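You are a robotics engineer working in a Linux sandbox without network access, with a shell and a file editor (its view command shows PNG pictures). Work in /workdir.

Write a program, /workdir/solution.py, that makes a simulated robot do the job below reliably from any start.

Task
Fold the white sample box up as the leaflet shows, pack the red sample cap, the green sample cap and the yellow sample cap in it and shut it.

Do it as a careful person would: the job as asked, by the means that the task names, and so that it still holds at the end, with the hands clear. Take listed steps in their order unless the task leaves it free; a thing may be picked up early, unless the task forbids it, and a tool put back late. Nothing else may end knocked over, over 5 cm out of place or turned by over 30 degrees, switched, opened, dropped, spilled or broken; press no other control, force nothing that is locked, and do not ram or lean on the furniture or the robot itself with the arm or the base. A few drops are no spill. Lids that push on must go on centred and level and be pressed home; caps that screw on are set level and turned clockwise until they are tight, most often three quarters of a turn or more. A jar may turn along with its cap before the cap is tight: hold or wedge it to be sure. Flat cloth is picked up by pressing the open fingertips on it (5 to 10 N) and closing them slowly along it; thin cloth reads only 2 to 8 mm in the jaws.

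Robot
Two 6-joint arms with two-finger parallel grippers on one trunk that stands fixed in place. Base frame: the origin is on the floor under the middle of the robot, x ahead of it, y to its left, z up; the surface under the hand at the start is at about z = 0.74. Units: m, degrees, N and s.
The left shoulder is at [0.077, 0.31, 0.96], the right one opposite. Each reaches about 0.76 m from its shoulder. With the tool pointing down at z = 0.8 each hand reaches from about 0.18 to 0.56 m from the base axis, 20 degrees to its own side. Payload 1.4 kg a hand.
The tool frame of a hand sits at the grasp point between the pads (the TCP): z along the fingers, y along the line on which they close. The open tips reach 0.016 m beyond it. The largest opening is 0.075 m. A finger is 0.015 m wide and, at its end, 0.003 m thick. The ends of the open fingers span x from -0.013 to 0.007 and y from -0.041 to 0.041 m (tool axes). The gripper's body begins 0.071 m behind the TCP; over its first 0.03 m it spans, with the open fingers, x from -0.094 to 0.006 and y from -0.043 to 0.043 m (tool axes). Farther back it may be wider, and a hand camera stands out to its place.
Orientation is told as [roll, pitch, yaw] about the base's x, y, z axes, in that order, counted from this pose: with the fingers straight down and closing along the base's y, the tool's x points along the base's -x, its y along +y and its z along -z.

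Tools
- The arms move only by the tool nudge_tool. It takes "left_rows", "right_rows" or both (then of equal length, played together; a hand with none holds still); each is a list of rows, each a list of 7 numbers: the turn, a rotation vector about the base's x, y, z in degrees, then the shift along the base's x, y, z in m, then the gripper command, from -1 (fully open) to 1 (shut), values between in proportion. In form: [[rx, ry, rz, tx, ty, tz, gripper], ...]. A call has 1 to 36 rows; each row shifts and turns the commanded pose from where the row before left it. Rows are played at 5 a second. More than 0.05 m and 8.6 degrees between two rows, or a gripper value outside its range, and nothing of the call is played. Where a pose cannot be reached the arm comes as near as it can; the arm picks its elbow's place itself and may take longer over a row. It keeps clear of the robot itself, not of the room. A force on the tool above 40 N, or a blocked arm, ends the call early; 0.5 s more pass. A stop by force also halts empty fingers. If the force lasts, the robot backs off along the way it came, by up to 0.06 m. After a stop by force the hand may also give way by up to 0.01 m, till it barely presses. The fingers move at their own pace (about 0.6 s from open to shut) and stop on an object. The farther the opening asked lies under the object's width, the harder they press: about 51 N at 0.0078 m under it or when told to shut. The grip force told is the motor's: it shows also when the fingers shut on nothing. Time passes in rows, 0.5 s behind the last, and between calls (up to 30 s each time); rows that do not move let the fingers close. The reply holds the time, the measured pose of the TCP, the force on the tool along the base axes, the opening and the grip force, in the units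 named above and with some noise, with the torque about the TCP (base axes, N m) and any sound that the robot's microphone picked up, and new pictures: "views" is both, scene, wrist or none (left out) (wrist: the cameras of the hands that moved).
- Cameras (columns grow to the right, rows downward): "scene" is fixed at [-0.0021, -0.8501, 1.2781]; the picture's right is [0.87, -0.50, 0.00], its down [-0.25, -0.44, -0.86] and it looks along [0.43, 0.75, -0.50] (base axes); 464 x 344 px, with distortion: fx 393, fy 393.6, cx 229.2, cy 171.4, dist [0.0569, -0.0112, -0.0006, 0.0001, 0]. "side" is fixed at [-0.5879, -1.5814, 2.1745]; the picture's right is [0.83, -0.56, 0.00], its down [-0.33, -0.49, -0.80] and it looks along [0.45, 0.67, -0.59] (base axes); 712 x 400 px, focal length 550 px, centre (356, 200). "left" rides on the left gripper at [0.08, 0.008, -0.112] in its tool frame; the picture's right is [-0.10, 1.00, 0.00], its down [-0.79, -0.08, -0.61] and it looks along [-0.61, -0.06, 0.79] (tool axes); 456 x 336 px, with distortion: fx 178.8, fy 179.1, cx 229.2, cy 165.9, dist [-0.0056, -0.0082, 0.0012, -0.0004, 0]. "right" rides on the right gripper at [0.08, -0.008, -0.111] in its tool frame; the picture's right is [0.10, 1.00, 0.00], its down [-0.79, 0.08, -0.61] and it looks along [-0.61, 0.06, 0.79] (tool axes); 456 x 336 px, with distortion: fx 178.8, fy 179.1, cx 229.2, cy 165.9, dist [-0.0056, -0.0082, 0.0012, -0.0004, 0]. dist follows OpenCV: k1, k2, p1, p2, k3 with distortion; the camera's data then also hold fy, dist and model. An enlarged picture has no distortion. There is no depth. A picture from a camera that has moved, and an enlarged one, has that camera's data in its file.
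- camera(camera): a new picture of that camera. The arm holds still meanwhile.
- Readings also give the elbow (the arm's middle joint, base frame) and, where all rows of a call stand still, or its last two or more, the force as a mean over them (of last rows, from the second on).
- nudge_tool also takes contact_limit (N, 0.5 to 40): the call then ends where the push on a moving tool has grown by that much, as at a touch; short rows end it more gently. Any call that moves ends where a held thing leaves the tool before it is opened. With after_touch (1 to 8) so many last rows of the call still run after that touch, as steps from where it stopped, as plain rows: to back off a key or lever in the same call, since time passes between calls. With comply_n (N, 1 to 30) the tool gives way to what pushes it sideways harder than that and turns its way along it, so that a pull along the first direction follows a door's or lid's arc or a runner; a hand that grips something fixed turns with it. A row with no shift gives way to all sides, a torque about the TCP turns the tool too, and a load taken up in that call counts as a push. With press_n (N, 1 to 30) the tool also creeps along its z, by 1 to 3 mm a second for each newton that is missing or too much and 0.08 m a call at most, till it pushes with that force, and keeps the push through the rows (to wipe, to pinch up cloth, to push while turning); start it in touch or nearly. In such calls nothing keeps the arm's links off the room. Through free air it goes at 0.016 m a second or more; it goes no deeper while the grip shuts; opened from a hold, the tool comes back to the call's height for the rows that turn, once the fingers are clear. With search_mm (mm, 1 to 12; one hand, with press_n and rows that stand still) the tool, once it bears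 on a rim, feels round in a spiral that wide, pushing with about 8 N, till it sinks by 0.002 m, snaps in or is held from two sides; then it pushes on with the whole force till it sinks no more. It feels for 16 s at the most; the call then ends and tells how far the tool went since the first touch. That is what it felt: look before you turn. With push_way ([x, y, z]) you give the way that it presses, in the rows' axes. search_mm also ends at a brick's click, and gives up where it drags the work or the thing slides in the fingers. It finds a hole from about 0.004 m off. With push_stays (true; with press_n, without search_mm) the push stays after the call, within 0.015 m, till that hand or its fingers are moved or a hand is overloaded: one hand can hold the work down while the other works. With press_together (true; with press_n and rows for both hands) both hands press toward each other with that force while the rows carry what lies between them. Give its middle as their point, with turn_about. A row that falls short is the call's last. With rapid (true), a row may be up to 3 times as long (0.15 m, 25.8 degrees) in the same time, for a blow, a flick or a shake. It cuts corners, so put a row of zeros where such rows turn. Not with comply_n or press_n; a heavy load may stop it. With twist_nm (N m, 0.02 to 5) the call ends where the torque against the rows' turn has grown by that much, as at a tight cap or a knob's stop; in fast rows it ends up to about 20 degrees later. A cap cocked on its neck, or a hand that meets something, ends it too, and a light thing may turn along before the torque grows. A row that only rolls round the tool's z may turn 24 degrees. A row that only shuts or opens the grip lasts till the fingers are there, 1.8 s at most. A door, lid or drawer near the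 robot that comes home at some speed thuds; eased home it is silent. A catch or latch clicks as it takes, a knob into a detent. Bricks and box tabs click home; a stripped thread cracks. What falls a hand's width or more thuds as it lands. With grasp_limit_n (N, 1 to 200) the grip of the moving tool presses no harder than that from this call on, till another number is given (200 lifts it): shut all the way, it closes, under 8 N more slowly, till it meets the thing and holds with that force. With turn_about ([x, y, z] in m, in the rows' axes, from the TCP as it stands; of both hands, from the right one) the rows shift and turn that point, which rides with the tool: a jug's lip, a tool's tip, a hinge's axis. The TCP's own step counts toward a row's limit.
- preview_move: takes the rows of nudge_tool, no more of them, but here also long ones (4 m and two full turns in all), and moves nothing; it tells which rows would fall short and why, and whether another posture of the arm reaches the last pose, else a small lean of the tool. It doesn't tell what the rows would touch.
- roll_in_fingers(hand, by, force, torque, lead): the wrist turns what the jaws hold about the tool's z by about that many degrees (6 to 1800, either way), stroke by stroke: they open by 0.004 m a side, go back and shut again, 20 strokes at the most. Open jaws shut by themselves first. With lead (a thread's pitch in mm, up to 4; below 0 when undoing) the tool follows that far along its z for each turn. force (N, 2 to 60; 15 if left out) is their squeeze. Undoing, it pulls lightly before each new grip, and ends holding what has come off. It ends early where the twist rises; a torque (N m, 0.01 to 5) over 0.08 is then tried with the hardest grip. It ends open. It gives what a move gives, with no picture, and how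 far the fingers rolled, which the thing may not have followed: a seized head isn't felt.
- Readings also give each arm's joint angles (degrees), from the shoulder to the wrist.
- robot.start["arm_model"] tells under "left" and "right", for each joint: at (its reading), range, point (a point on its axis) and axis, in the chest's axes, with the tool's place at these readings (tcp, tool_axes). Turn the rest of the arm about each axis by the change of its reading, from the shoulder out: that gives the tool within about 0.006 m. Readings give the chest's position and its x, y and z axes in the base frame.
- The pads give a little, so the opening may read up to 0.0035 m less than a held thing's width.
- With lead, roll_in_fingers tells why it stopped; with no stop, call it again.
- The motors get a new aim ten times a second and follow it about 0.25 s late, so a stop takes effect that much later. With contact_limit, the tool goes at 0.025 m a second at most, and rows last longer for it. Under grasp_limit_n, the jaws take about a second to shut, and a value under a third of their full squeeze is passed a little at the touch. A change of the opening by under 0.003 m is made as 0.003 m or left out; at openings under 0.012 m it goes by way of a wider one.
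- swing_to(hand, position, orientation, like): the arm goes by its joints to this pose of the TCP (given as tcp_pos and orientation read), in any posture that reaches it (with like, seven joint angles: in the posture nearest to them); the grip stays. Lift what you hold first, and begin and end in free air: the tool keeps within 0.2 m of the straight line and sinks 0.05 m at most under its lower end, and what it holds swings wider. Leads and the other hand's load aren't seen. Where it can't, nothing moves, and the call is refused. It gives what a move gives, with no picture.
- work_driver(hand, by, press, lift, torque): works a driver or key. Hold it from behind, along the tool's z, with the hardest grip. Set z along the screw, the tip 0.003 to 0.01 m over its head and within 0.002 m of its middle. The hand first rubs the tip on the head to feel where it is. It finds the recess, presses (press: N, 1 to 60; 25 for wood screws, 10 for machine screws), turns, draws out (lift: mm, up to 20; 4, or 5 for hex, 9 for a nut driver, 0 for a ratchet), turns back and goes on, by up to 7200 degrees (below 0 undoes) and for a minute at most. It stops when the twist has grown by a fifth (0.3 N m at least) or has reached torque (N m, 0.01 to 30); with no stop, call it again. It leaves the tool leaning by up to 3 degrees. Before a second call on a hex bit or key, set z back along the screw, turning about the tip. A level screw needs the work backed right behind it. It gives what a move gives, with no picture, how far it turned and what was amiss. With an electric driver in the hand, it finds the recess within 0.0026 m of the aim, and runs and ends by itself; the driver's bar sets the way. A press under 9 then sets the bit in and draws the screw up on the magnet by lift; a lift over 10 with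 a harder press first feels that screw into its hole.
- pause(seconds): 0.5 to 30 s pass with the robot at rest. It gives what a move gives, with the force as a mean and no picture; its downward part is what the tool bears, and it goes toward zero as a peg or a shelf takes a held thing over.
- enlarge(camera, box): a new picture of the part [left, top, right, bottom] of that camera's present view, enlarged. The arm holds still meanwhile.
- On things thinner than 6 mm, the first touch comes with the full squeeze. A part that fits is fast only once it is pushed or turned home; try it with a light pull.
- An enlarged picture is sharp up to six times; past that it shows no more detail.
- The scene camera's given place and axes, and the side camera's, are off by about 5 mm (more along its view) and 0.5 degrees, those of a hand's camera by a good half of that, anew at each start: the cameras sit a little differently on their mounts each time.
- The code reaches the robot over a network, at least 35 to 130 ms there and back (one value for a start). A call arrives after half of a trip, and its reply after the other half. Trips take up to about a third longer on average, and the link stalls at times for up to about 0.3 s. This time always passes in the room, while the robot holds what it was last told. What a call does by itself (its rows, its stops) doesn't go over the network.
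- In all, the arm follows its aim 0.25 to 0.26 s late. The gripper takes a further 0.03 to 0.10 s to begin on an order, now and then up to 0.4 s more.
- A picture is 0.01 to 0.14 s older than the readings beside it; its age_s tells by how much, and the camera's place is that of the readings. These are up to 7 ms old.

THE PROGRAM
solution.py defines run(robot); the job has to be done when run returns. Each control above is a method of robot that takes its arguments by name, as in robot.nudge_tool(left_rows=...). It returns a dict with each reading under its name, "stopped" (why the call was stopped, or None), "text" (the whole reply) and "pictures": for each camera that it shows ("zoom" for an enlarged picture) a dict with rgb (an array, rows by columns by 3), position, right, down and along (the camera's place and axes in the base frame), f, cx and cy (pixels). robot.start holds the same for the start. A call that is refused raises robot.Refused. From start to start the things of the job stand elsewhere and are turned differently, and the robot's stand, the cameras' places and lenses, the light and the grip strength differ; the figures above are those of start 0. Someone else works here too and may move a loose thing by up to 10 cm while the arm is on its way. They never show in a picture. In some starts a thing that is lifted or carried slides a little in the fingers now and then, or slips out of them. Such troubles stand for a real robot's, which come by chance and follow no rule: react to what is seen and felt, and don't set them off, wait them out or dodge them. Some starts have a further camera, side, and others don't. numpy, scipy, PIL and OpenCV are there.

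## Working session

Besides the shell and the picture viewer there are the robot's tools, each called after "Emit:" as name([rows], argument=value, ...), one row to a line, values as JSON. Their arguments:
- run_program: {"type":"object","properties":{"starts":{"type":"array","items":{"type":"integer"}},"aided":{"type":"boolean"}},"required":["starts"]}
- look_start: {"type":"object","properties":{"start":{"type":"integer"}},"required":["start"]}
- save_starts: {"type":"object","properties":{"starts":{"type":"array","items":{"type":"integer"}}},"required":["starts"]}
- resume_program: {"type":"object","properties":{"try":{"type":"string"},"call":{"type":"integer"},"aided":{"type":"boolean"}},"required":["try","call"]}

Start 0 reads:
clock: 0.0
left_tcp_pos: [0.2702, 0.449, 0.9869]
left_orientation: [0.8, 0.1, 0.0]
left_contact_force: [1.0, 0.5, 0.3]
left_ft_torque: [0.01, -0.01, -0.01]
left_gripper_width: 0.0751
left_grasp_force: 0.0
left_joint angles: [-30.0, 4.6, 0.0, 98.3, 76.8, 90.8, -30.0]
left_elbow: [0.0958, 0.3198, 1.2231]
right_tcp_pos: [0.3373, -0.2051, 0.9525]
right_orientation: [0.3, 0.0, -0.1]
right_contact_force: [0.0, 0.5, -0.3]
right_ft_torque: [0.03, 0.01, -0.02]
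right_gripper_width: 0.0751
right_grasp_force: 0.1
right_joint angles: [16.3, 13.9, 0.0, 95.2, 70.8, 89.7, 16.3]
right_elbow: [0.1401, -0.2769, 1.216]
chest position: [0.0, 0.0002, 0.9599]
chest axes: [[1.0, -0.0004, 0.0], [0.0004, 1.0, 0.0], [0.0, 0.0, 1.0]]
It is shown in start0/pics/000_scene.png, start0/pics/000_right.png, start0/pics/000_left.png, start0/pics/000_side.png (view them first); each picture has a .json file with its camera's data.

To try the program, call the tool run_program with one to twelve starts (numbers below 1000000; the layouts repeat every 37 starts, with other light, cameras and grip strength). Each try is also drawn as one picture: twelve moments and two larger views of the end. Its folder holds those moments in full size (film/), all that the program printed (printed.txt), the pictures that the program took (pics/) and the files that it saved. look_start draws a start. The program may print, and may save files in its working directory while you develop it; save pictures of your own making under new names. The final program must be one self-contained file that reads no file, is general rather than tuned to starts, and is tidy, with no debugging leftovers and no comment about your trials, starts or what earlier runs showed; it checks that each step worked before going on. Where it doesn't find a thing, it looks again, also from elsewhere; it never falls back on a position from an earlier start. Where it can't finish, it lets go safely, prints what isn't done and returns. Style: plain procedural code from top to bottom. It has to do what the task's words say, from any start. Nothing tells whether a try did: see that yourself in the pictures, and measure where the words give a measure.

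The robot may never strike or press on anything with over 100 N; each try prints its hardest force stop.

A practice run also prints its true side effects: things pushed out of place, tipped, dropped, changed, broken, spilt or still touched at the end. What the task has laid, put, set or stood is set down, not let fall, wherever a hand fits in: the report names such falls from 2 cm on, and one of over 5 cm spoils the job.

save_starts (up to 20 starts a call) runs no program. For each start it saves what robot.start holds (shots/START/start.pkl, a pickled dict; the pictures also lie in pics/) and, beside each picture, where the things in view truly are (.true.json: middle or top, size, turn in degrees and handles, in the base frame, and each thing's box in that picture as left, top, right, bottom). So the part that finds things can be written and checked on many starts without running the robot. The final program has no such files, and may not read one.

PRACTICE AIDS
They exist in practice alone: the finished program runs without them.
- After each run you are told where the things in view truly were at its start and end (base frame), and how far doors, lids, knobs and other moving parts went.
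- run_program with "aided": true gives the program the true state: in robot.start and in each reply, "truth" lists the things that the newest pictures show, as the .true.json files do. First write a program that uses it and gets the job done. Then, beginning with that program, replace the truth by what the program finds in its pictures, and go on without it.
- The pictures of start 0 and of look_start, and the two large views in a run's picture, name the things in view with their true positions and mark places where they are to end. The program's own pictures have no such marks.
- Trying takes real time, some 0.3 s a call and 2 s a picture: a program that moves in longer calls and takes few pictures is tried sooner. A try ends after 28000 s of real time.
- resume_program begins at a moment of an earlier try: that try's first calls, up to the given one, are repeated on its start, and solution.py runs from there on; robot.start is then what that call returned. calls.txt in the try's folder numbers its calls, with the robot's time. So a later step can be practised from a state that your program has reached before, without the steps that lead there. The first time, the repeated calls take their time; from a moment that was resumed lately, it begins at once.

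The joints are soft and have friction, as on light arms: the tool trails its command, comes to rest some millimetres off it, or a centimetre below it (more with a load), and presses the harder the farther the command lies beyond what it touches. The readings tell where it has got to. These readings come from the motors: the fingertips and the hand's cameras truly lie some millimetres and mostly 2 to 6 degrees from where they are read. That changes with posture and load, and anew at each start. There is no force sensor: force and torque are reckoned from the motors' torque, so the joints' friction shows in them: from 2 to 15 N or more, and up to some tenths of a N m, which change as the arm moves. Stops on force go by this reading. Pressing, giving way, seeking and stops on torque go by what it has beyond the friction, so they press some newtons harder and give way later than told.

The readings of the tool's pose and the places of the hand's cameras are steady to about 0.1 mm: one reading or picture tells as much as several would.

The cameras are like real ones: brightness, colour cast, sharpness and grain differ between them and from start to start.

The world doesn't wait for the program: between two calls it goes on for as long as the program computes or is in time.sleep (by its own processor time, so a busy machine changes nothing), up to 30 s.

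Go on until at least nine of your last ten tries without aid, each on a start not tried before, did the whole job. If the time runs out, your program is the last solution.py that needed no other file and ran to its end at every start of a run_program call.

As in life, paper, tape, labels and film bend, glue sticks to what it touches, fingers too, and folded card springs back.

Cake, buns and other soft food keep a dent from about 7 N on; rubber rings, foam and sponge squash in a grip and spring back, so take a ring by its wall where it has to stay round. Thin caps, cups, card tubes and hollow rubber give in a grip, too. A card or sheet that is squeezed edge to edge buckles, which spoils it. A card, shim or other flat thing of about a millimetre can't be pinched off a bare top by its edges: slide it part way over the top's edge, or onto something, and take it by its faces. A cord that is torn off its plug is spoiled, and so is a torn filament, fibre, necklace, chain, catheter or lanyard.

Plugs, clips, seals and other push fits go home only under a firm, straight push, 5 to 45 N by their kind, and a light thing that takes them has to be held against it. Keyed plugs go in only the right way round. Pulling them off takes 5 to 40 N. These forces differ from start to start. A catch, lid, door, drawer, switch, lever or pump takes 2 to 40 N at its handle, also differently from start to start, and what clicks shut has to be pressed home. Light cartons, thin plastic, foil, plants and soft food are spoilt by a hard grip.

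```bash
cd /workdir; ls -laR . | head -50; cat start0/pics/*.json; nproc; free -g; python3 -V
```

```text
.:
total 16
drwxr-xr-x  4 agent agent 4096 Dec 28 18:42 .
drwxr-xr-x 22 root  root  4096 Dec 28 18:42 ..
drwxr-xr-x  2 agent agent 4096 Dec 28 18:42 pics
drwxr-xr-x  3 agent agent 4096 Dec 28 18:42 start0

./pics:
total 8
drwxr-xr-x 2 agent agent 4096 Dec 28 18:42 .
drwxr-xr-x 4 agent agent 4096 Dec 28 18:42 ..

./start0:
total 12
drwxr-xr-x 3 agent agent 4096 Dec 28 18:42 .
drwxr-xr-x 4 agent agent 4096 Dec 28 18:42 ..
drwxr-xr-x 2 agent agent 4096 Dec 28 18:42 pics

./start0/pics:
total 1172
drwxr-xr-x 2 agent agent   4096 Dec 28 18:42 .
drwxr-xr-x 3 agent agent   4096 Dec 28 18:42 ..
-rw-r--r-- 1 agent agent    277 Jan  1  1970 000_left.json
-rw-r--r-- 1 agent agent 217535 Jan  1  1970 000_left.png
-rw-r--r-- 1 agent agent    278 Jan  1  1970 000_right.json
-rw-r--r-- 1 agent agent 232643 Jan  1  1970 000_right.png
-rw-r--r-- 1 agent agent    277 Jan  1  1970 000_scene.json
-rw-r--r-- 1 agent agent 271625 Jan  1  1970 000_scene.png
-rw-r--r-- 1 agent agent    200 Jan  1  1970 000_side.json
-rw-r--r-- 1 agent agent 445621 Jan  1  1970 000_side.png
{"position": [0.191, 0.4554, 1.0996], "right": [0.0978, 0.9951, 0.0147], "down": [0.7885, -0.0864, 0.6089], "along": [0.6072, -0.048, -0.7931], "f": 178.8, "cx": 229.2, "cy": 165.9, "fy": 179.1, "dist": [-0.0056, -0.0082, 0.0012, -0.0004, 0], "model": "radial", "age_s": 0.048}{"position": [0.2563, -0.2135, 1.0644], "right": [-0.0967, 0.9953, 0.0066], "down": [0.7872, 0.0725, 0.6124], "along": [0.609, 0.0645, -0.7905], "f": 178.8, "cx": 229.2, "cy": 165.9, "fy": 179.1, "dist": [-0.0056, -0.0082, 0.0012, -0.0004, 0], "model": "radial", "age_s": 0.046}{"position": [-0.0021, -0.8501, 1.2781], "right": [0.8665, -0.4991, 0.0],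 "down": [-0.2517, -0.437, -0.8635], "along": [0.431, 0.7483, -0.5043], "f": 393.0, "cx": 229.2, "cy": 171.4, "fy": 393.6, "dist": [0.0569, -0.0112, -0.0006, 0.0001, 0], "model": "radial", "age_s": 0.048}{"position": [-0.5879, -1.5814, 2.1745], "right": [0.8307, -0.5567, 0.0], "down": [-0.3311, -0.4941, -0.8039], "along": [0.4475, 0.6678, -0.5948], "f": 549.5, "cx": 356.0, "cy": 200.0, "age_s": 0.047}2
               total        used        free      shared  buff/cache   available
Mem:               3           0           3           0           0           3
Swap:              0           0           0
Python 3.13.15
```

View /workdir/start0/pics/000_scene.png

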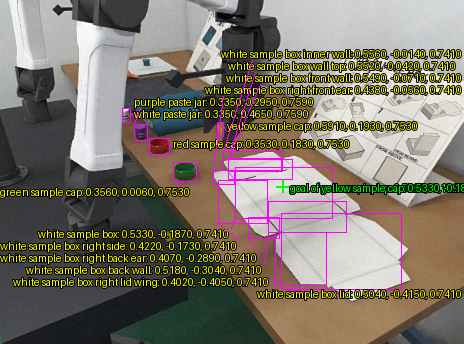

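View /workdir/start0/pics/000_right.png

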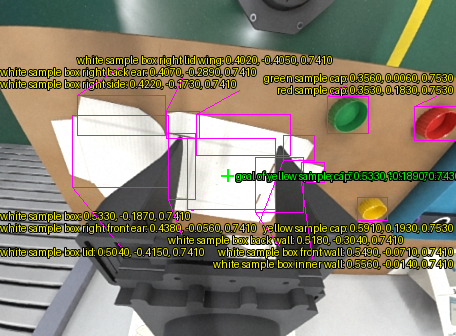

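View /workdir/start0/pics/000_left.png

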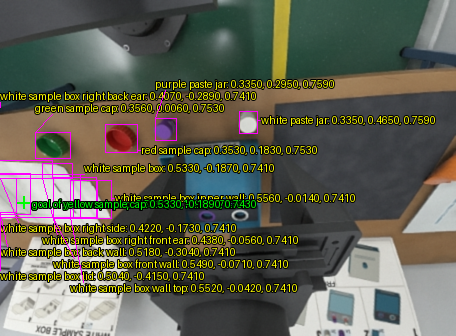

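View /workdir/start0/pics/000_side.png

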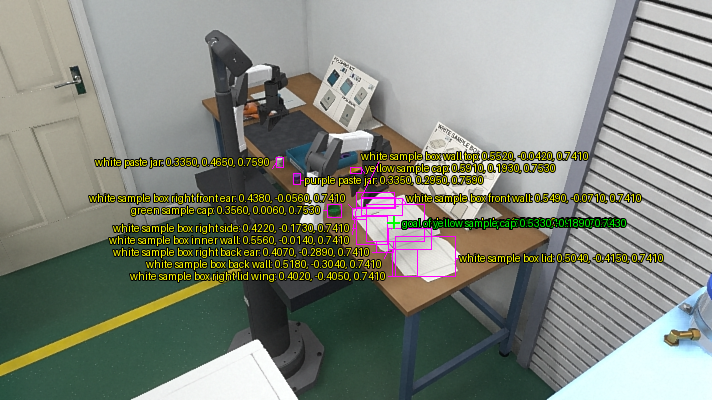

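Emit:
save_starts(starts=[0,1,2,3,4,5,6,7,8,9,10,11,12,13,14,15,16,17,18,19])

```text
shots/0: start.pkl, pics/000_scene.true.json, pics/000_right.true.json, pics/000_left.true.json, pics/000_side.true.json
shots/1: start.pkl, pics/000_scene.true.json, pics/000_right.true.json, pics/000_left.true.json, pics/000_side.true.json
shots/2: start.pkl, pics/000_scene.true.json, pics/000_right.true.json, pics/000_left.true.json, pics/000_side.true.json
shots/3: start.pkl, pics/000_scene.true.json, pics/000_right.true.json, pics/000_left.true.json, pics/000_side.true.json
shots/4: start.pkl, pics/000_scene.true.json, pics/000_right.true.json, pics/000_left.true.json, pics/000_side.true.json
shots/5: start.pkl, pics/000_scene.true.json, pics/000_right.true.json, pics/000_left.true.json, pics/000_side.true.json
shots/6: start.pkl, pics/000_scene.true.json, pics/000_right.true.json, pics/000_left.true.json, pics/000_side.true.json
shots/7: start.pkl, pics/000_scene.true.json, pics/000_right.true.json, pics/000_left.true.json, pics/000_side.true.json
shots/8: start.pkl, pics/000_scene.true.json, pics/000_right.true.json, pics/000_left.true.json, pics/000_side.true.json
shots/9: start.pkl, pics/000_scene.true.json, pics/000_right.true.json, pics/000_left.true.json, pics/000_side.true.json
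shots/10: start.pkl, pics/000_scene.true.json, pics/000_right.true.json, pics/000_left.true.json, pics/000_side.true.json
shots/11: start.pkl, pics/000_scene.true.json, pics/000_right.true.json, pics/000_left.true.json, pics/000_side.true.json
shots/12: start.pkl, pics/000_scene.true.json, pics/000_right.true.json, pics/000_left.true.json, pics/000_side.true.json
shots/13: start.pkl, pics/000_scene.true.json, pics/000_right.true.json, pics/000_left.true.json, pics/000_side.true.json
shots/14: start.pkl, pics/000_scene.true.json, pics/000_right.true.json, pics/000_left.true.json, pics/000_side.true.json
shots/15: start.pkl, pics/000_scene.true.json, pics/000_right.true.json, pics/000_left.true.json, pics/000_side.true.json
shots/16: start.pkl, pics/000_scene.true.json, pics/000_right.true.json, pics/000_left.true.json, pics/000_side.true.json
shots/17: start.pkl, pics/000_scene.true.json, pics/000_right.true.json, pics/000_left.true.json, pics/000_side.true.json
shots/18: start.pkl, pics/000_scene.true.json, pics/000_right.true.json, pics/000_left.true.json, pics/000_side.true.json
shots/19: start.pkl, pics/000_scene.true.json, pics/000_right.true.json, pics/000_left.true.json, pics/000_side.true.json
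```

```bash
cd /workdir; ls -R shots/0; cat shots/0/pics/000_scene.true.json; python3 -c "
import pickle
s=pickle.load(open('shots/0/start.pkl','rb'))
for k,v in s.items():
    if k=='pictures':
        for c,p in v.items(): print(c,{a:(b if a!='rgb' else b.shape) for a,b in p.items()})
    else: print(k,repr(v))
"
```

```text
shots/0:
pics
start.pkl

shots/0/pics:
000_left.json
000_left.png
000_left.true.json
000_right.json
000_right.png
000_right.true.json
000_scene.json
000_scene.png
000_scene.true.json
000_side.json
000_side.png
000_side.true.json
{"time_s": 0.0, "things": [{"name": "white sample box", "centre": [0.533, -0.187, 0.741], "size": [0.173, 0.183, 0.003], "yaw": 173.0, "tilt": 0, "foot_top_z": [0.74, 0.743], "box": [235, 167, 332, 218]}, {"name": "red sample cap", "centre": [0.353, 0.183, 0.753], "size": [0.058, 0.058, 0.026], "yaw": 56.0, "tilt": 0, "foot_top_z": [0.74, 0.766], "box": [149, 138, 169, 154]}, {"name": "white sample box inside", "top": [0.533, -0.189, 0.743], "size": [0.146, 0.146], "yaw": 173.0}, {"name": "green sample cap", "centre": [0.356, 0.006, 0.753], "size": [0.058, 0.058, 0.026], "yaw": -33.0, "tilt": 0, "foot_top_z": [0.74, 0.766], "box": [173, 162, 196, 181]}, {"name": "yellow sample cap", "centre": [0.591, 0.193, 0.753], "size": [0.058, 0.058, 0.026], "yaw": -134.0, "tilt": 0, "foot_top_z": [0.74, 0.766], "box": [217, 122, 223, 136]}, {"name": "white sample box right side", "centre": [0.422, -0.173, 0.741], "moves": "turns", "axis": [0.13, 0.99, 0.0], "pivot": [0.448, -0.176, 0.741], "now": 0.0, "shut_open": [90.0, 0.0], "box": [218, 180, 267, 223]}, {"name": "white paste jar", "centre": [0.335, 0.465, 0.759], "size": [0.033, 0.033, 0.038], "yaw": -90.0, "tilt": 0, "foot_top_z": [0.74, 0.778], "box": [122, 108, 130, 122]}, {"name":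 "white sample box right back ear", "centre": [0.407, -0.289, 0.741], "handles": [[0.409, -0.311, 0.741]], "moves": "turns", "axis": [-0.99, 0.13, 0.0], "pivot": [0.41, -0.26, 0.741], "now": 0.0, "shut_open": [90.0, 0.0], "box": [248, 217, 279, 238]}, {"name": "purple paste jar", "centre": [0.335, 0.295, 0.759], "size": [0.033, 0.033, 0.038], "yaw": -90.0, "tilt": 0, "foot_top_z": [0.74, 0.778], "box": [134, 124, 147, 140]}, {"name": "white sample box right front ear", "centre": [0.438, -0.056, 0.741], "handles": [[0.445, -0.034, 0.741]], "moves": "turns", "axis": [0.99, -0.13, 0.0], "pivot": [0.433, -0.085, 0.741], "now": -0.0, "shut_open": [90.0, 0.0], "box": [213, 170, 234, 184]}, {"name": "white sample box back wall", "centre": [0.518, -0.304, 0.741], "moves": "turns", "axis": [-0.99, 0.13, 0.0], "pivot": [0.522, -0.278, 0.741], "now": -0.0, "shut_open": [90.0, 0.0], "box": [268, 201, 346, 232]}, {"name": "white sample box right lid wing", "centre": [0.402, -0.405, 0.741], "handles": [[0.386, -0.414, 0.741]], "moves": "turns", "axis": [0.13, 0.99, 0.0], "pivot": [0.423, -0.404, 0.741], "now": 0.0, "shut_open": [90.0, 0.0], "box": [275, 232, 326, 285]}, {"name": "white sample box front wall", "centre": [0.549, -0.071, 0.741], "moves": "turns", "axis": [0.99, -0.13, 0.0], "pivot": [0.545, -0.096, 0.741], "now": -0.0, "shut_open": [90.0, 0.0], "box": [228, 159, 292, 179]}, {"name": "white sample box lid", "centre": [0.504, -0.415, 0.741], "moves": "turns", "axis": [-0.99, 0.13, 0.0], "pivot": [0.515, -0.329, 0.741], "now": 0.0, "shut_open": [90.0, 0.0], "box": [281, 213, 401, 289]}, {"name": "white sample box wall top", "centre": [0.552, -0.042, 0.741], "moves": "turns", "axis": [0.99, -0.13, 0.0], "pivot": [0.552, -0.046, 0.741], "now": -0.0, "shut_open": [90.0, 0.0],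 "box": [228, 158, 282, 171]}, {"name": "white sample box inner wall", "centre": [0.556, -0.014, 0.741], "handles": [[0.558, 0.003, 0.741]], "moves": "turns", "axis": [0.99, -0.13, 0.0], "pivot": [0.553, -0.039, 0.741], "now": 0.0, "shut_open": [90.0, 0.0], "box": [223, 151, 281, 170]}]}stopped None
text 'clock: 0.0\nleft_tcp_pos: [0.2702, 0.449, 0.9869]\nleft_orientation: [0.8, 0.1, 0.0]\nleft_contact_force: [1.0, 0.5, 0.3]\nleft_ft_torque: [0.01, -0.01, -0.01]\nleft_gripper_width: 0.0751\nleft_grasp_force: 0.0\nleft_joint angles: [-30.0, 4.6, 0.0, 98.3, 76.8, 90.8, -30.0]\nleft_elbow: [0.0958, 0.3198, 1.2231]\nright_tcp_pos: [0.3373, -0.2051, 0.9525]\nright_orientation: [0.3, 0.0, -0.1]\nright_contact_force: [0.0, 0.5, -0.3]\nright_ft_torque: [0.03, 0.01, -0.02]\nright_gripper_width: 0.0751\nright_grasp_force: 0.1\nright_joint angles: [16.3, 13.9, 0.0, 95.2, 70.8, 89.7, 16.3]\nright_elbow: [0.1401, -0.2769, 1.216]\nchest position: [0.0, 0.0002, 0.9599]\nchest axes: [[1.0, -0.0004, 0.0], [0.0004, 1.0, 0.0], [0.0, 0.0, 1.0]]'
clock 0.0
left_tcp_pos [0.2702, 0.449, 0.9869]
left_orientation [0.8, 0.1, 0.0]
left_contact_force [1.0, 0.5, 0.3]
left_ft_torque [0.01, -0.01, -0.01]
left_gripper_width 0.0751
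left_grasp_force 0.0
left_joint angles [-30.0, 4.6, 0.0, 98.3, 76.8, 90.8, -30.0]
left_elbow [0.0958, 0.3198, 1.2231]
right_tcp_pos [0.3373, -0.2051, 0.9525]
right_orientation [0.3, 0.0, -0.1]
right_contact_force [0.0, 0.5, -0.3]
right_ft_torque [0.03, 0.01, -0.02]
right_gripper_width 0.0751
right_grasp_force 0.1
right_joint angles [16.3, 13.9, 0.0, 95.2, 70.8, 89.7, 16.3]
right_elbow [0.1401, -0.2769, 1.216]
chest position [0.0, 0.0002, 0.9599]
chest axes [[1.0, -0.0004, 0.0], [0.0004, 1.0, 0.0], [0.0, 0.0, 1.0]]
scene {'position': array([-0.0021, -0.8501,  1.2781]), 'right': array([ 0.8665, -0.4991,  0.    ]), 'down': array([-0.2517, -0.437 , -0.8635]), 'along': array([ 0.431 ,  0.7483, -0.5043]), 'f': 393.0, 'cx': 229.2, 'cy': 171.4, 'fy': 393.6, 'dist': array([ 0.0569, -0.0112, -0.0006,  0.0001,  0.    ]), 'model': 'radial', 'age_s': 0.048, 'rgb': (344, 464, 3)}
right {'position': array([ 0.2563, -0.2135,  1.0644]), 'right': array([-0.0967,  0.9953,  0.0066]), 'down': array([0.7872, 0.0725, 0.6124]), 'along': array([ 0.609 ,  0.0645, -0.7905]), 'f': 178.8, 'cx': 229.2, 'cy': 165.9, 'fy': 179.1, 'dist': array([-0.0056, -0.0082,  0.0012, -0.0004,  0.    ]), 'model': 'radial', 'age_s': 0.046, 'rgb': (336, 456, 3)}
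left {'position': array([0.191 , 0.4554, 1.0996]), 'right': array([0.0978, 0.9951, 0.0147]), 'down': array([ 0.7885, -0.0864,  0.6089]), 'along': array([ 0.6072, -0.048 , -0.7931]), 'f': 178.8, 'cx': 229.2, 'cy': 165.9, 'fy': 179.1, 'dist': array([-0.0056, -0.0082,  0.0012, -0.0004,  0.    ]), 'model': 'radial', 'age_s': 0.048, 'rgb': (336, 456, 3)}
side {'position': array([-0.5879, -1.5814,  2.1745]), 'right': array([ 0.8307, -0.5567,  0.    ]), 'down': array([-0.3311, -0.4941, -0.8039]), 'along': array([ 0.4475,  0.6678, -0.5948]), 'f': 549.5, 'cx': 356.0, 'cy': 200.0, 'age_s': 0.047, 'rgb': (400, 712, 3)}
arm_model {'left': {'at': [-29.97, 4.56, 0.0, 98.3, 76.81, 90.78, -29.98], 'range': [[-148.0, 173.0], [-88.0, 118.0], [0.0, 0.0], [2.0, 175.0], [-88.0, 88.0], [2.0, 178.0], [-118.0, 118.0]], 'point': [[0.06, 0.3, -0.0409], [0.0773, 0.31, 0.0], [0.0773, 0.31, 0.0], [0.0955, 0.3205, 0.2632], [0.314, 0.4465, 0.2671], [0.3486, 0.4664, 0.1934], [0.3143, 0.4472, 0.1578]], 'axis': [[0.0, 0.0, -1.0], [-0.4996, 0.8663, 0.0], [0.0, 0.0, 0.0], [-0.4996, 0.8663, 0.0], [-0.4996, 0.8663, 0.0], [0.8662, 0.4996, 0.0057], [0.0018, -0.0146, 0.9999]], 'slides': [False, False, False, False, False, False, False], 'tcp': [0.2701, 0.4491, 0.0269], 'tool_axes': [[-1.0, 0.0001, 0.0018], [0.0001, 0.9999, 0.0146], [-0.0018, 0.0146, -0.9999]]}, 'right': {'at': [16.27, 13.87, 0.0, 95.21, 70.79, 89.67, 16.31], 'range': [[-148.0, 173.0], [-88.0, 118.0], [0.0, 0.0], [2.0, 175.0], [-88.0, 88.0], [2.0, 178.0], [-118.0, 118.0]], 'point': [[0.06, -0.3, -0.0409], [0.0792, -0.2944, 0.0], [0.0792, -0.2944, 0.0], [0.14, -0.2766, 0.2563], [0.3811, -0.2063, 0.2329], [0.4191, -0.1952, 0.159], [0.3812, -0.206, 0.1236]], 'axis': [[0.0, 0.0, 1.0], [-0.2802, 0.96, 0.0], [0.0, 0.0, 0.0], [-0.2802, 0.96, 0.0], [-0.2802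, 0.96, 0.0], [-0.96, -0.2802, -0.0021], [0.0004, 0.0061, -1.0]], 'slides': [False, False, False, False, False, False, False], 'tcp': [0.3373, -0.2052, -0.0074], 'tool_axes': [[-1.0, 0.0007, -0.0004], [0.0007, 1.0, 0.0061], [0.0004, 0.0061, -1.0]]}}
```

Emit:
save_starts(starts=[20,21,22,23,24,25,26,27,28,29,30,31,32,33,34,35,36])

```text
shots/20: start.pkl, pics/000_scene.true.json, pics/000_right.true.json, pics/000_left.true.json, pics/000_side.true.json
shots/21: start.pkl, pics/000_scene.true.json, pics/000_right.true.json, pics/000_left.true.json, pics/000_side.true.json
shots/22: start.pkl, pics/000_scene.true.json, pics/000_right.true.json, pics/000_left.true.json, pics/000_side.true.json
shots/23: start.pkl, pics/000_scene.true.json, pics/000_right.true.json, pics/000_left.true.json, pics/000_side.true.json
shots/24: start.pkl, pics/000_scene.true.json, pics/000_right.true.json, pics/000_left.true.json, pics/000_side.true.json
shots/25: start.pkl, pics/000_scene.true.json, pics/000_right.true.json, pics/000_left.true.json, pics/000_side.true.json
shots/26: start.pkl, pics/000_scene.true.json, pics/000_right.true.json, pics/000_left.true.json, pics/000_side.true.json
shots/27: start.pkl, pics/000_scene.true.json, pics/000_right.true.json, pics/000_left.true.json, pics/000_side.true.json
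shots/28: start.pkl, pics/000_scene.true.json, pics/000_right.true.json, pics/000_left.true.json, pics/000_side.true.json
shots/29: start.pkl, pics/000_scene.true.json, pics/000_right.true.json, pics/000_left.true.json, pics/000_side.true.json
shots/30: start.pkl, pics/000_scene.true.json, pics/000_right.true.json, pics/000_left.true.json, pics/000_side.true.json
shots/31: start.pkl, pics/000_scene.true.json, pics/000_right.true.json, pics/000_left.true.json, pics/000_side.true.json
shots/32: start.pkl, pics/000_scene.true.json, pics/000_right.true.json, pics/000_left.true.json, pics/000_side.true.json
shots/33: start.pkl, pics/000_scene.true.json, pics/000_right.true.json, pics/000_left.true.json, pics/000_side.true.json
shots/34: start.pkl, pics/000_scene.true.json, pics/000_right.true.json, pics/000_left.true.json, pics/000_side.true.json
shots/35: start.pkl, pics/000_scene.true.json, pics/000_right.true.json, pics/000_left.true.json, pics/000_side.true.json
shots/36: start.pkl, pics/000_scene.true.json, pics/000_right.true.json, pics/000_left.true.json, pics/000_side.true.json
```

```bash
cd /workdir; python3 -c "
import json,glob,pickle
for s in range(37):
    th={}
    for f in glob.glob(f'shots/{s}/pics/*.true.json'):
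        for t in json.load(open(f))['things']: th[t['name']]=t
    st=pickle.load(open(f'shots/{s}/start.pkl','rb'))
    b=th.get('white sample box')
    print(s,b['centre'],b['size'],b['yaw'],th.get('white sample box inside',{}).get('size'),[(n.split()[0],th[n]['centre'][:2],th[n]['size'][::2]) for n in th if 'cap' in n], list(st['pictures']))
    if s<3: 
        for n in sorted(th): print('   ',{k:v for k,v in th[n].items() if k!='box'})
"
```

```text
0 [0.533, -0.187, 0.741] [0.173, 0.183, 0.003] 173.0 [0.146, 0.146] [('red', [0.353, 0.183], [0.058, 0.026]), ('green', [0.356, 0.006], [0.058, 0.026]), ('yellow', [0.591, 0.193], [0.058, 0.026])] ['scene', 'right', 'left', 'side']
    {'name': 'green sample cap', 'centre': [0.356, 0.006, 0.753], 'size': [0.058, 0.058, 0.026], 'yaw': -33.0, 'tilt': 0, 'foot_top_z': [0.74, 0.766]}
    {'name': 'purple paste jar', 'centre': [0.335, 0.295, 0.759], 'size': [0.033, 0.033, 0.038], 'yaw': -90.0, 'tilt': 0, 'foot_top_z': [0.74, 0.778]}
    {'name': 'red sample cap', 'centre': [0.353, 0.183, 0.753], 'size': [0.058, 0.058, 0.026], 'yaw': 56.0, 'tilt': 0, 'foot_top_z': [0.74, 0.766]}
    {'name': 'white paste jar', 'centre': [0.335, 0.465, 0.759], 'size': [0.033, 0.033, 0.038], 'yaw': -90.0, 'tilt': 0, 'foot_top_z': [0.74, 0.778]}
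    {'name': 'white sample box', 'centre': [0.533, -0.187, 0.741], 'size': [0.173, 0.183, 0.003], 'yaw': 173.0, 'tilt': 0, 'foot_top_z': [0.74, 0.743]}
    {'name': 'white sample box back wall', 'centre': [0.518, -0.304, 0.741], 'moves': 'turns', 'axis': [-0.99, 0.13, 0.0], 'pivot': [0.522, -0.278, 0.741], 'now': -0.0, 'shut_open': [90.0, 0.0]}
    {'name': 'white sample box front wall', 'centre': [0.549, -0.071, 0.741], 'moves': 'turns', 'axis': [0.99, -0.13, 0.0], 'pivot': [0.545, -0.096, 0.741], 'now': -0.0, 'shut_open': [90.0, 0.0]}
    {'name': 'white sample box inner wall', 'centre': [0.556, -0.014, 0.741], 'handles': [[0.558, 0.003, 0.741]], 'moves': 'turns', 'axis': [0.99, -0.13, 0.0], 'pivot': [0.553, -0.039, 0.741], 'now': 0.0, 'shut_open': [90.0, 0.0]}
    {'name': 'white sample box inside', 'top': [0.533, -0.189, 0.743], 'size': [0.146, 0.146], 'yaw': 173.0}
    {'name': 'white sample box lid', 'centre': [0.504, -0.415, 0.741], 'moves': 'turns', 'axis': [-0.99, 0.13, 0.0], 'pivot': [0.515, -0.329, 0.741], 'now': 0.0, 'shut_open': [90.0, 0.0]}
    {'name': 'white sample box right back ear', 'centre': [0.407, -0.289, 0.741], 'handles': [[0.409, -0.311, 0.741]], 'moves': 'turns', 'axis': [-0.99, 0.13, 0.0], 'pivot': [0.41, -0.26, 0.741], 'now': 0.0, 'shut_open': [90.0, 0.0]}
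    {'name': 'white sample box right front ear', 'centre': [0.438, -0.056, 0.741], 'handles': [[0.445, -0.034, 0.741]], 'moves': 'turns', 'axis': [0.99, -0.13, 0.0], 'pivot': [0.433, -0.085, 0.741], 'now': -0.0, 'shut_open': [90.0, 0.0]}
    {'name': 'white sample box right lid wing', 'centre': [0.402, -0.405, 0.741], 'handles': [[0.386, -0.414, 0.741]], 'moves': 'turns', 'axis': [0.13, 0.99, 0.0], 'pivot': [0.423, -0.404, 0.741], 'now': 0.0, 'shut_open': [90.0, 0.0]}
    {'name': 'white sample box right side', 'centre': [0.422, -0.173, 0.741], 'moves': 'turns', 'axis': [0.13, 0.99, 0.0], 'pivot': [0.448, -0.176, 0.741], 'now': 0.0, 'shut_open': [90.0, 0.0]}
    {'name': 'white sample box wall top', 'centre': [0.552, -0.042, 0.741], 'moves': 'turns', 'axis': [0.99, -0.13, 0.0], 'pivot': [0.552, -0.046, 0.741], 'now': -0.0, 'shut_open': [90.0, 0.0]}
    {'name': 'yellow sample cap', 'centre': [0.591, 0.193, 0.753], 'size': [0.058, 0.058, 0.026], 'yaw': -134.0, 'tilt': 0, 'foot_top_z': [0.74, 0.766]}
1 [0.505, -0.209, 0.741] [0.173, 0.183, 0.003] 160.0 [0.146, 0.146] [('red', [0.322, -0.041], [0.058, 0.026]), ('green', [0.33, 0.138], [0.058, 0.026]), ('yellow', [0.649, 0.199], [0.058, 0.026])] ['scene', 'right', 'left', 'side']
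    {'name': 'green sample cap', 'centre': [0.33, 0.138, 0.753], 'size': [0.058, 0.058, 0.026], 'yaw': -114.0, 'tilt': 0, 'foot_top_z': [0.74, 0.766]}
    {'name': 'purple paste jar', 'centre': [0.335, 0.295, 0.759], 'size': [0.033, 0.033, 0.038], 'yaw': -90.0, 'tilt': 0, 'foot_top_z': [0.74, 0.778]}
    {'name': 'red sample cap', 'centre': [0.322, -0.041, 0.753], 'size': [0.058, 0.058, 0.026], 'yaw': 19.0, 'tilt': 0, 'foot_top_z': [0.74, 0.766]}
    {'name': 'white sample box', 'centre': [0.505, -0.209, 0.741], 'size': [0.173, 0.183, 0.003], 'yaw': 160.0, 'tilt': 0, 'foot_top_z': [0.74, 0.743]}
    {'name': 'white sample box back wall', 'centre': [0.465, -0.319, 0.741], 'moves': 'turns', 'axis': [-0.94, 0.34, 0.0], 'pivot': [0.474, -0.295, 0.741], 'now': -0.0, 'shut_open': [90.0, 0.0]}
    {'name': 'white sample box front wall', 'centre': [0.545, -0.098, 0.741], 'moves': 'turns', 'axis': [0.94, -0.34, 0.0], 'pivot': [0.536, -0.122, 0.741], 'now': -0.0, 'shut_open': [90.0, 0.0]}
    {'name': 'white sample box inner wall', 'centre': [0.565, -0.044, 0.741], 'handles': [[0.571, -0.028, 0.741]], 'moves': 'turns', 'axis': [0.94, -0.34, 0.0], 'pivot': [0.556, -0.068, 0.741], 'now': 0.0, 'shut_open': [90.0, 0.0]}
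    {'name': 'white sample box inside', 'top': [0.505, -0.21, 0.743], 'size': [0.146, 0.146], 'yaw': 160.0}
    {'name': 'white sample box left side', 'centre': [0.611, -0.247, 0.741], 'moves': 'turns', 'axis': [-0.34, -0.94, 0.0], 'pivot': [0.586, -0.238, 0.741], 'now': 0.0, 'shut_open': [90.0, 0.0]}
    {'name': 'white sample box lid', 'centre': [0.427, -0.424, 0.741], 'moves': 'turns', 'axis': [-0.94, 0.34, 0.0], 'pivot': [0.456, -0.343, 0.741], 'now': 0.0, 'shut_open': [90.0, 0.0]}
    {'name': 'white sample box right back ear', 'centre': [0.36, -0.28, 0.741], 'handles': [[0.356, -0.302, 0.741]], 'moves': 'turns', 'axis': [-0.94, 0.34, 0.0], 'pivot': [0.369, -0.253, 0.741], 'now': 0.0, 'shut_open': [90.0, 0.0]}
    {'name': 'white sample box right front ear', 'centre': [0.44, -0.06, 0.741], 'handles': [[0.452, -0.04, 0.741]], 'moves': 'turns', 'axis': [0.94, -0.34, 0.0], 'pivot': [0.429, -0.087, 0.741], 'now': -0.0, 'shut_open': [90.0, 0.0]}
    {'name': 'white sample box right lid wing', 'centre': [0.33, -0.392, 0.741], 'handles': [[0.312, -0.398, 0.741]], 'moves': 'turns', 'axis': [0.34, 0.94, 0.0], 'pivot': [0.35, -0.396, 0.741], 'now': 0.0, 'shut_open': [90.0, 0.0]}
    {'name': 'white sample box right side', 'centre': [0.4, -0.17, 0.741], 'moves': 'turns', 'axis': [0.34, 0.94, 0.0], 'pivot': [0.424, -0.179, 0.741], 'now': 0.0, 'shut_open': [90.0, 0.0]}
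    {'name': 'white sample box wall top', 'centre': [0.555, -0.071, 0.741], 'moves': 'turns', 'axis': [0.94, -0.34, 0.0], 'pivot': [0.554, -0.075, 0.741], 'now': -0.0, 'shut_open': [90.0, 0.0]}
    {'name': 'yellow sample cap', 'centre': [0.649, 0.199, 0.753], 'size': [0.058, 0.058, 0.026], 'yaw': 85.0, 'tilt': 0, 'foot_top_z': [0.74, 0.766]}
2 [0.409, -0.18, 0.741] [0.173, 0.183, 0.003] 172.0 [0.146, 0.146] [('red', [0.278, 0.177], [0.058, 0.026]), ('green', [0.496, 0.147], [0.058, 0.026]), ('yellow', [0.381, 0.129], [0.058, 0.026])] ['scene', 'right', 'left', 'side']
    {'name': 'green sample cap', 'centre': [0.496, 0.147, 0.753], 'size': [0.058, 0.058, 0.026], 'yaw': 28.0, 'tilt': 0, 'foot_top_z': [0.74, 0.766]}
    {'name': 'purple paste jar', 'centre': [0.235, 0.345, 0.759], 'size': [0.033, 0.033, 0.038], 'yaw': -90.0, 'tilt': 0, 'foot_top_z': [0.74, 0.778]}
    {'name': 'red sample cap', 'centre': [0.278, 0.177, 0.753], 'size': [0.058, 0.058, 0.026], 'yaw': 145.0, 'tilt': 0, 'foot_top_z': [0.74, 0.766]}
    {'name': 'teal box', 'centre': [0.42, 0.43, 0.767], 'size': [0.215, 0.275, 0.054], 'yaw': -90.0, 'tilt': 0, 'foot_top_z': [0.74, 0.794]}
    {'name': 'white sample box', 'centre': [0.409, -0.18, 0.741], 'size': [0.173, 0.183, 0.003], 'yaw': 172.0, 'tilt': 0, 'foot_top_z': [0.74, 0.743]}
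    {'name': 'white sample box back wall', 'centre': [0.393, -0.296, 0.741], 'moves': 'turns', 'axis': [-0.99, 0.14, 0.0], 'pivot': [0.396, -0.271, 0.741], 'now': -0.0, 'shut_open': [90.0, 0.0]}
    {'name': 'white sample box front wall', 'centre': [0.426, -0.064, 0.741], 'moves': 'turns', 'axis': [0.99, -0.14, 0.0], 'pivot': [0.422, -0.089, 0.741], 'now': -0.0, 'shut_open': [90.0, 0.0]}
    {'name': 'white sample box inner wall', 'centre': [0.434, -0.007, 0.741], 'handles': [[0.436, 0.01, 0.741]], 'moves': 'turns', 'axis': [0.99, -0.14, 0.0], 'pivot': [0.43, -0.032, 0.741], 'now': 0.0, 'shut_open': [90.0, 0.0]}
    {'name': 'white sample box inside', 'top': [0.409, -0.182, 0.743], 'size': [0.146, 0.146], 'yaw': 172.0}
    {'name': 'white sample box left front ear', 'centre': [0.537, -0.08, 0.741], 'handles': [[0.53, -0.056, 0.741]], 'moves': 'turns', 'axis': [0.99, -0.14, 0.0], 'pivot': [0.533, -0.109, 0.741], 'now': -0.0, 'shut_open': [90.0, 0.0]}
    {'name': 'white sample box left side', 'centre': [0.52, -0.196, 0.741], 'moves': 'turns', 'axis': [-0.14, -0.99, 0.0], 'pivot': [0.495, -0.192, 0.741], 'now': 0.0, 'shut_open': [90.0, 0.0]}
    {'name': 'white sample box right back ear', 'centre': [0.282, -0.28, 0.741], 'handles': [[0.283, -0.302, 0.741]], 'moves': 'turns', 'axis': [-0.99, 0.14, 0.0], 'pivot': [0.285, -0.251, 0.741], 'now': 0.0, 'shut_open': [90.0, 0.0]}
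    {'name': 'white sample box right front ear', 'centre': [0.315, -0.048, 0.741], 'handles': [[0.322, -0.026, 0.741]], 'moves': 'turns', 'axis': [0.99, -0.14, 0.0], 'pivot': [0.31, -0.077, 0.741], 'now': -0.0, 'shut_open': [90.0, 0.0]}
    {'name': 'white sample box right side', 'centre': [0.298, -0.164, 0.741], 'moves': 'turns', 'axis': [0.14, 0.99, 0.0], 'pivot': [0.324, -0.168, 0.741], 'now': 0.0, 'shut_open': [90.0, 0.0]}
    {'name': 'white sample box wall top', 'centre': [0.43, -0.035, 0.741], 'moves': 'turns', 'axis': [0.99, -0.14, 0.0], 'pivot': [0.429, -0.039, 0.741], 'now': -0.0, 'shut_open': [90.0, 0.0]}
    {'name': 'yellow sample cap', 'centre': [0.381, 0.129, 0.753], 'size': [0.058, 0.058, 0.026], 'yaw': 1.0, 'tilt': 0, 'foot_top_z': [0.74, 0.766]}
3 [0.489, -0.146, 0.741] [0.173, 0.183, 0.003] 171.0 [0.146, 0.146] [('red', [0.236, 0.162], [0.058, 0.026]), ('green', [0.401, 0.129], [0.058, 0.026]), ('yellow', [0.273, -0.037], [0.058, 0.026])] ['scene', 'right', 'left', 'side']
4 [0.506, -0.145, 0.741] [0.173, 0.183, 0.003] 178.0 [0.146, 0.146] [('red', [0.403, 0.203], [0.058, 0.026]), ('green', [0.742, 0.218], [0.058, 0.026]), ('yellow', [0.594, 0.281], [0.058, 0.026])] ['scene', 'right', 'left', 'side']
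5 [0.454, -0.226, 0.741] [0.173, 0.183, 0.003] -167.0 [0.146, 0.146] [('red', [0.333, 0.023], [0.058, 0.026]), ('green', [0.535, 0.13], [0.058, 0.026]), ('yellow', [0.464, 0.035], [0.058, 0.026])] ['scene', 'right', 'left', 'side']
6 [0.514, 0.064, 0.741] [0.173, 0.183, 0.003] 163.0 [0.146, 0.146] [('red', [0.373, 0.306], [0.058, 0.026]), ('green', [0.319, 0.205], [0.058, 0.026]), ('yellow', [0.622, 0.302], [0.058, 0.026])] ['scene', 'right', 'left', 'side']
7 [0.467, -0.203, 0.741] [0.173, 0.183, 0.003] 168.0 [0.146, 0.146] [('red', [0.47, 0.183], [0.058, 0.026]), ('green', [0.382, 0.127], [0.058, 0.026]), ('yellow', [0.646, 0.131], [0.058, 0.026])] ['scene', 'right', 'left', 'side']
8 [0.467, -0.224, 0.741] [0.173, 0.183, 0.003] 171.0 [0.146, 0.146] [('red', [0.521, 0.021], [0.058, 0.026]), ('green', [0.68, 0.039], [0.058, 0.026]), ('yellow', [0.361, 0.164], [0.058, 0.026])] ['scene', 'right', 'left', 'side']
9 [0.493, -0.125, 0.741] [0.173, 0.183, 0.003] -146.0 [0.146, 0.146] [('red', [0.397, 0.161], [0.058, 0.026]), ('green', [0.533, 0.175], [0.058, 0.026]), ('yellow', [0.643, 0.245], [0.058, 0.026])] ['scene', 'right', 'left', 'side']
10 [0.423, -0.248, 0.741] [0.173, 0.183, 0.003] 152.0 [0.146, 0.146] [('red', [0.329, 0.058], [0.058, 0.026]), ('green', [0.379, 0.154], [0.058, 0.026]), ('yellow', [0.273, 0.165], [0.058, 0.026])] ['scene', 'right', 'left', 'side']
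11 [0.484, -0.158, 0.741] [0.173, 0.183, 0.003] -157.0 [0.146, 0.146] [('red', [0.483, 0.157], [0.058, 0.026]), ('green', [0.437, 0.251], [0.058, 0.026]), ('yellow', [0.593, 0.143], [0.058, 0.026])] ['scene', 'right', 'left', 'side']
12 [0.426, -0.192, 0.741] [0.173, 0.183, 0.003] -137.0 [0.146, 0.146] [('red', [0.42, 0.098], [0.058, 0.026]), ('green', [0.3, 0.155], [0.058, 0.026]), ('yellow', [0.579, 0.024], [0.058, 0.026])] ['scene', 'right', 'left', 'side']
13 [0.402, -0.093, 0.741] [0.173, 0.183, 0.003] 143.0 [0.146, 0.146] [('red', [0.258, 0.242], [0.058, 0.026]), ('green', [0.485, 0.19], [0.058, 0.026]), ('yellow', [0.389, 0.146], [0.058, 0.026])] ['scene', 'right', 'left', 'side']
14 [0.401, -0.302, 0.741] [0.173, 0.183, 0.003] 148.0 [0.146, 0.146] [('red', [0.294, 0.035], [0.058, 0.026]), ('green', [0.428, 0.095], [0.058, 0.026]), ('yellow', [0.552, 0.028], [0.058, 0.026])] ['scene', 'right', 'left', 'side']
15 [0.492, -0.201, 0.741] [0.173, 0.183, 0.003] 164.0 [0.146, 0.146] [('red', [0.361, 0.02], [0.058, 0.026]), ('green', [0.482, 0.072], [0.058, 0.026]), ('yellow', [0.343, 0.161], [0.058, 0.026])] ['scene', 'right', 'left', 'side']
16 [0.478, -0.183, 0.741] [0.173, 0.183, 0.003] 148.0 [0.146, 0.146] [('red', [0.429, 0.175], [0.058, 0.026]), ('green', [0.59, 0.108], [0.058, 0.026]), ('yellow', [0.749, 0.17], [0.058, 0.026])] ['scene', 'right', 'left', 'side']
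17 [0.388, -0.146, 0.741] [0.173, 0.183, 0.003] -140.0 [0.146, 0.146] [('red', [0.334, 0.16], [0.058, 0.026]), ('green', [0.474, 0.127], [0.058, 0.026]), ('yellow', [0.603, 0.252], [0.058, 0.026])] ['scene', 'right', 'left', 'side']
18 [0.415, -0.091, 0.741] [0.173, 0.183, 0.003] 166.0 [0.146, 0.146] [('red', [0.341, 0.253], [0.058, 0.026]), ('green', [0.492, 0.227], [0.058, 0.026]), ('yellow', [0.651, 0.242], [0.058, 0.026])] ['scene', 'right', 'left', 'side']
19 [0.452, -0.128, 0.741] [0.173, 0.183, 0.003] 153.0 [0.146, 0.146] [('red', [0.64, 0.115], [0.058, 0.026]), ('green', [0.501, 0.206], [0.058, 0.026]), ('yellow', [0.533, 0.103], [0.058, 0.026])] ['scene', 'right', 'left', 'side']
20 [0.46, -0.249, 0.741] [0.173, 0.183, 0.003] -141.0 [0.146, 0.146] [('red', [0.368, 0.049], [0.058, 0.026]), ('green', [0.586, 0.139], [0.058, 0.026]), ('yellow', [0.554, 0.035], [0.058, 0.026])] ['scene', 'right', 'left', 'side']
21 [0.387, -0.109, 0.741] [0.173, 0.183, 0.003] 157.0 [0.146, 0.146] [('red', [0.366, 0.214], [0.058, 0.026]), ('green', [0.536, 0.247], [0.058, 0.026]), ('yellow', [0.267, 0.183], [0.058, 0.026])] ['scene', 'right', 'left', 'side']
22 [0.482, -0.058, 0.741] [0.173, 0.183, 0.003] 166.0 [0.146, 0.146] [('red', [0.333, 0.226], [0.058, 0.026]), ('green', [0.448, 0.228], [0.058, 0.026]), ('yellow', [0.553, 0.286], [0.058, 0.026])] ['scene', 'right', 'left', 'side']
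23 [0.497, -0.176, 0.741] [0.173, 0.183, 0.003] 153.0 [0.146, 0.146] [('red', [0.403, 0.202], [0.058, 0.026]), ('green', [0.451, 0.106], [0.058, 0.026]), ('yellow', [0.601, 0.068], [0.058, 0.026])] ['scene', 'right', 'left', 'side']
24 [0.524, -0.148, 0.741] [0.173, 0.183, 0.003] 176.0 [0.146, 0.146] [('red', [0.371, 0.122], [0.058, 0.026]), ('green', [0.516, 0.146], [0.058, 0.026]), ('yellow', [0.677, 0.097], [0.058, 0.026])] ['scene', 'right', 'left', 'side']
25 [0.494, -0.191, 0.741] [0.173, 0.183, 0.003] -178.0 [0.146, 0.146] [('red', [0.388, 0.13], [0.058, 0.026]), ('green', [0.632, 0.087], [0.058, 0.026]), ('yellow', [0.674, 0.183], [0.058, 0.026])] ['scene', 'right', 'left', 'side']
26 [0.449, -0.278, 0.741] [0.173, 0.183, 0.003] -159.0 [0.146, 0.146] [('red', [0.521, 0.199], [0.058, 0.026]), ('green', [0.481, 0.02], [0.058, 0.026]), ('yellow', [0.613, 0.172], [0.058, 0.026])] ['scene', 'right', 'left', 'side']
27 [0.545, -0.194, 0.741] [0.173, 0.183, 0.003] 133.0 [0.146, 0.146] [('red', [0.453, 0.035], [0.058, 0.026]), ('green', [0.491, 0.138], [0.058, 0.026]), ('yellow', [0.618, 0.061], [0.058, 0.026])] ['scene', 'right', 'left', 'side']
28 [0.467, -0.303, 0.741] [0.173, 0.183, 0.003] -174.0 [0.146, 0.146] [('red', [0.346, 0.013], [0.058, 0.026]), ('green', [0.433, 0.003], [0.058, 0.026]), ('yellow', [0.419, 0.108], [0.058, 0.026])] ['scene', 'right', 'left', 'side']
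29 [0.423, -0.169, 0.741] [0.173, 0.183, 0.003] 165.0 [0.146, 0.146] [('red', [0.275, 0.055], [0.058, 0.026]), ('green', [0.334, 0.193], [0.058, 0.026]), ('yellow', [0.473, 0.215], [0.058, 0.026])] ['scene', 'right', 'left', 'side']
30 [0.482, -0.157, 0.741] [0.173, 0.183, 0.003] 159.0 [0.146, 0.146] [('red', [0.473, 0.244], [0.058, 0.026]), ('green', [0.411, 0.124], [0.058, 0.026]), ('yellow', [0.624, 0.192], [0.058, 0.026])] ['scene', 'right', 'left', 'side']
31 [0.502, -0.161, 0.741] [0.173, 0.183, 0.003] -148.0 [0.146, 0.146] [('red', [0.453, 0.248], [0.058, 0.026]), ('green', [0.516, 0.12], [0.058, 0.026]), ('yellow', [0.652, 0.169], [0.058, 0.026])] ['scene', 'right', 'left', 'side']
32 [0.466, -0.157, 0.741] [0.173, 0.183, 0.003] 158.0 [0.146, 0.146] [('red', [0.562, 0.135], [0.058, 0.026]), ('green', [0.41, 0.253], [0.058, 0.026]), ('yellow', [0.426, 0.158], [0.058, 0.026])] ['scene', 'right', 'left', 'side']
33 [0.501, -0.213, 0.741] [0.173, 0.183, 0.003] 156.0 [0.146, 0.146] [('red', [0.474, 0.054], [0.058, 0.026]), ('green', [0.395, 0.148], [0.058, 0.026]), ('yellow', [0.655, 0.039], [0.058, 0.026])] ['scene', 'right', 'left', 'side']
34 [0.333, -0.141, 0.741] [0.173, 0.183, 0.003] 148.0 [0.146, 0.146] [('red', [0.284, 0.113], [0.058, 0.026]), ('green', [0.428, 0.134], [0.058, 0.026]), ('yellow', [0.525, 0.158], [0.058, 0.026])] ['scene', 'right', 'left', 'side']
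35 [0.414, -0.102, 0.741] [0.173, 0.183, 0.003] 145.0 [0.146, 0.146] [('red', [0.363, 0.186], [0.058, 0.026]), ('green', [0.37, 0.312], [0.058, 0.026]), ('yellow', [0.47, 0.255], [0.058, 0.026])] ['scene', 'right', 'left', 'side']
36 [0.478, -0.236, 0.741] [0.173, 0.183, 0.003] -2.0 [0.146, 0.146] [('red', [0.297, 0.085], [0.058, 0.026]), ('green', [0.612, 0.143], [0.058, 0.026]), ('yellow', [0.439, 0.152], [0.058, 0.026])] ['scene', 'right', 'left', 'side']
```

View /workdir/shots/0/pics/000_scene.png

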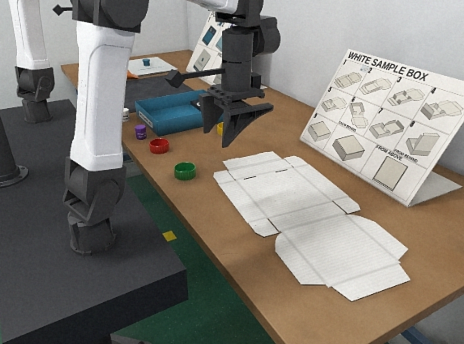

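```bash
cd /workdir; cat > solution.py <<'E'
def run(robot):
    for cam,box in [('scene',[290,40,464,215]),('scene',[300,45,390,135]),('scene',[370,55,464,145]),('scene',[300,105,390,195]),('scene',[360,115,450,205]),('scene',[200,135,430,310]),('scene',[205,140,320,230]),('scene',[250,190,420,310])]:
        r=robot.enlarge(camera=cam,box=box)
        p=r['pictures']['zoom']
        print(r['text'][-200:],{k:(v if k!='rgb' else v.shape) for k,v in p.items()})
E
```

```text
(no output)
```

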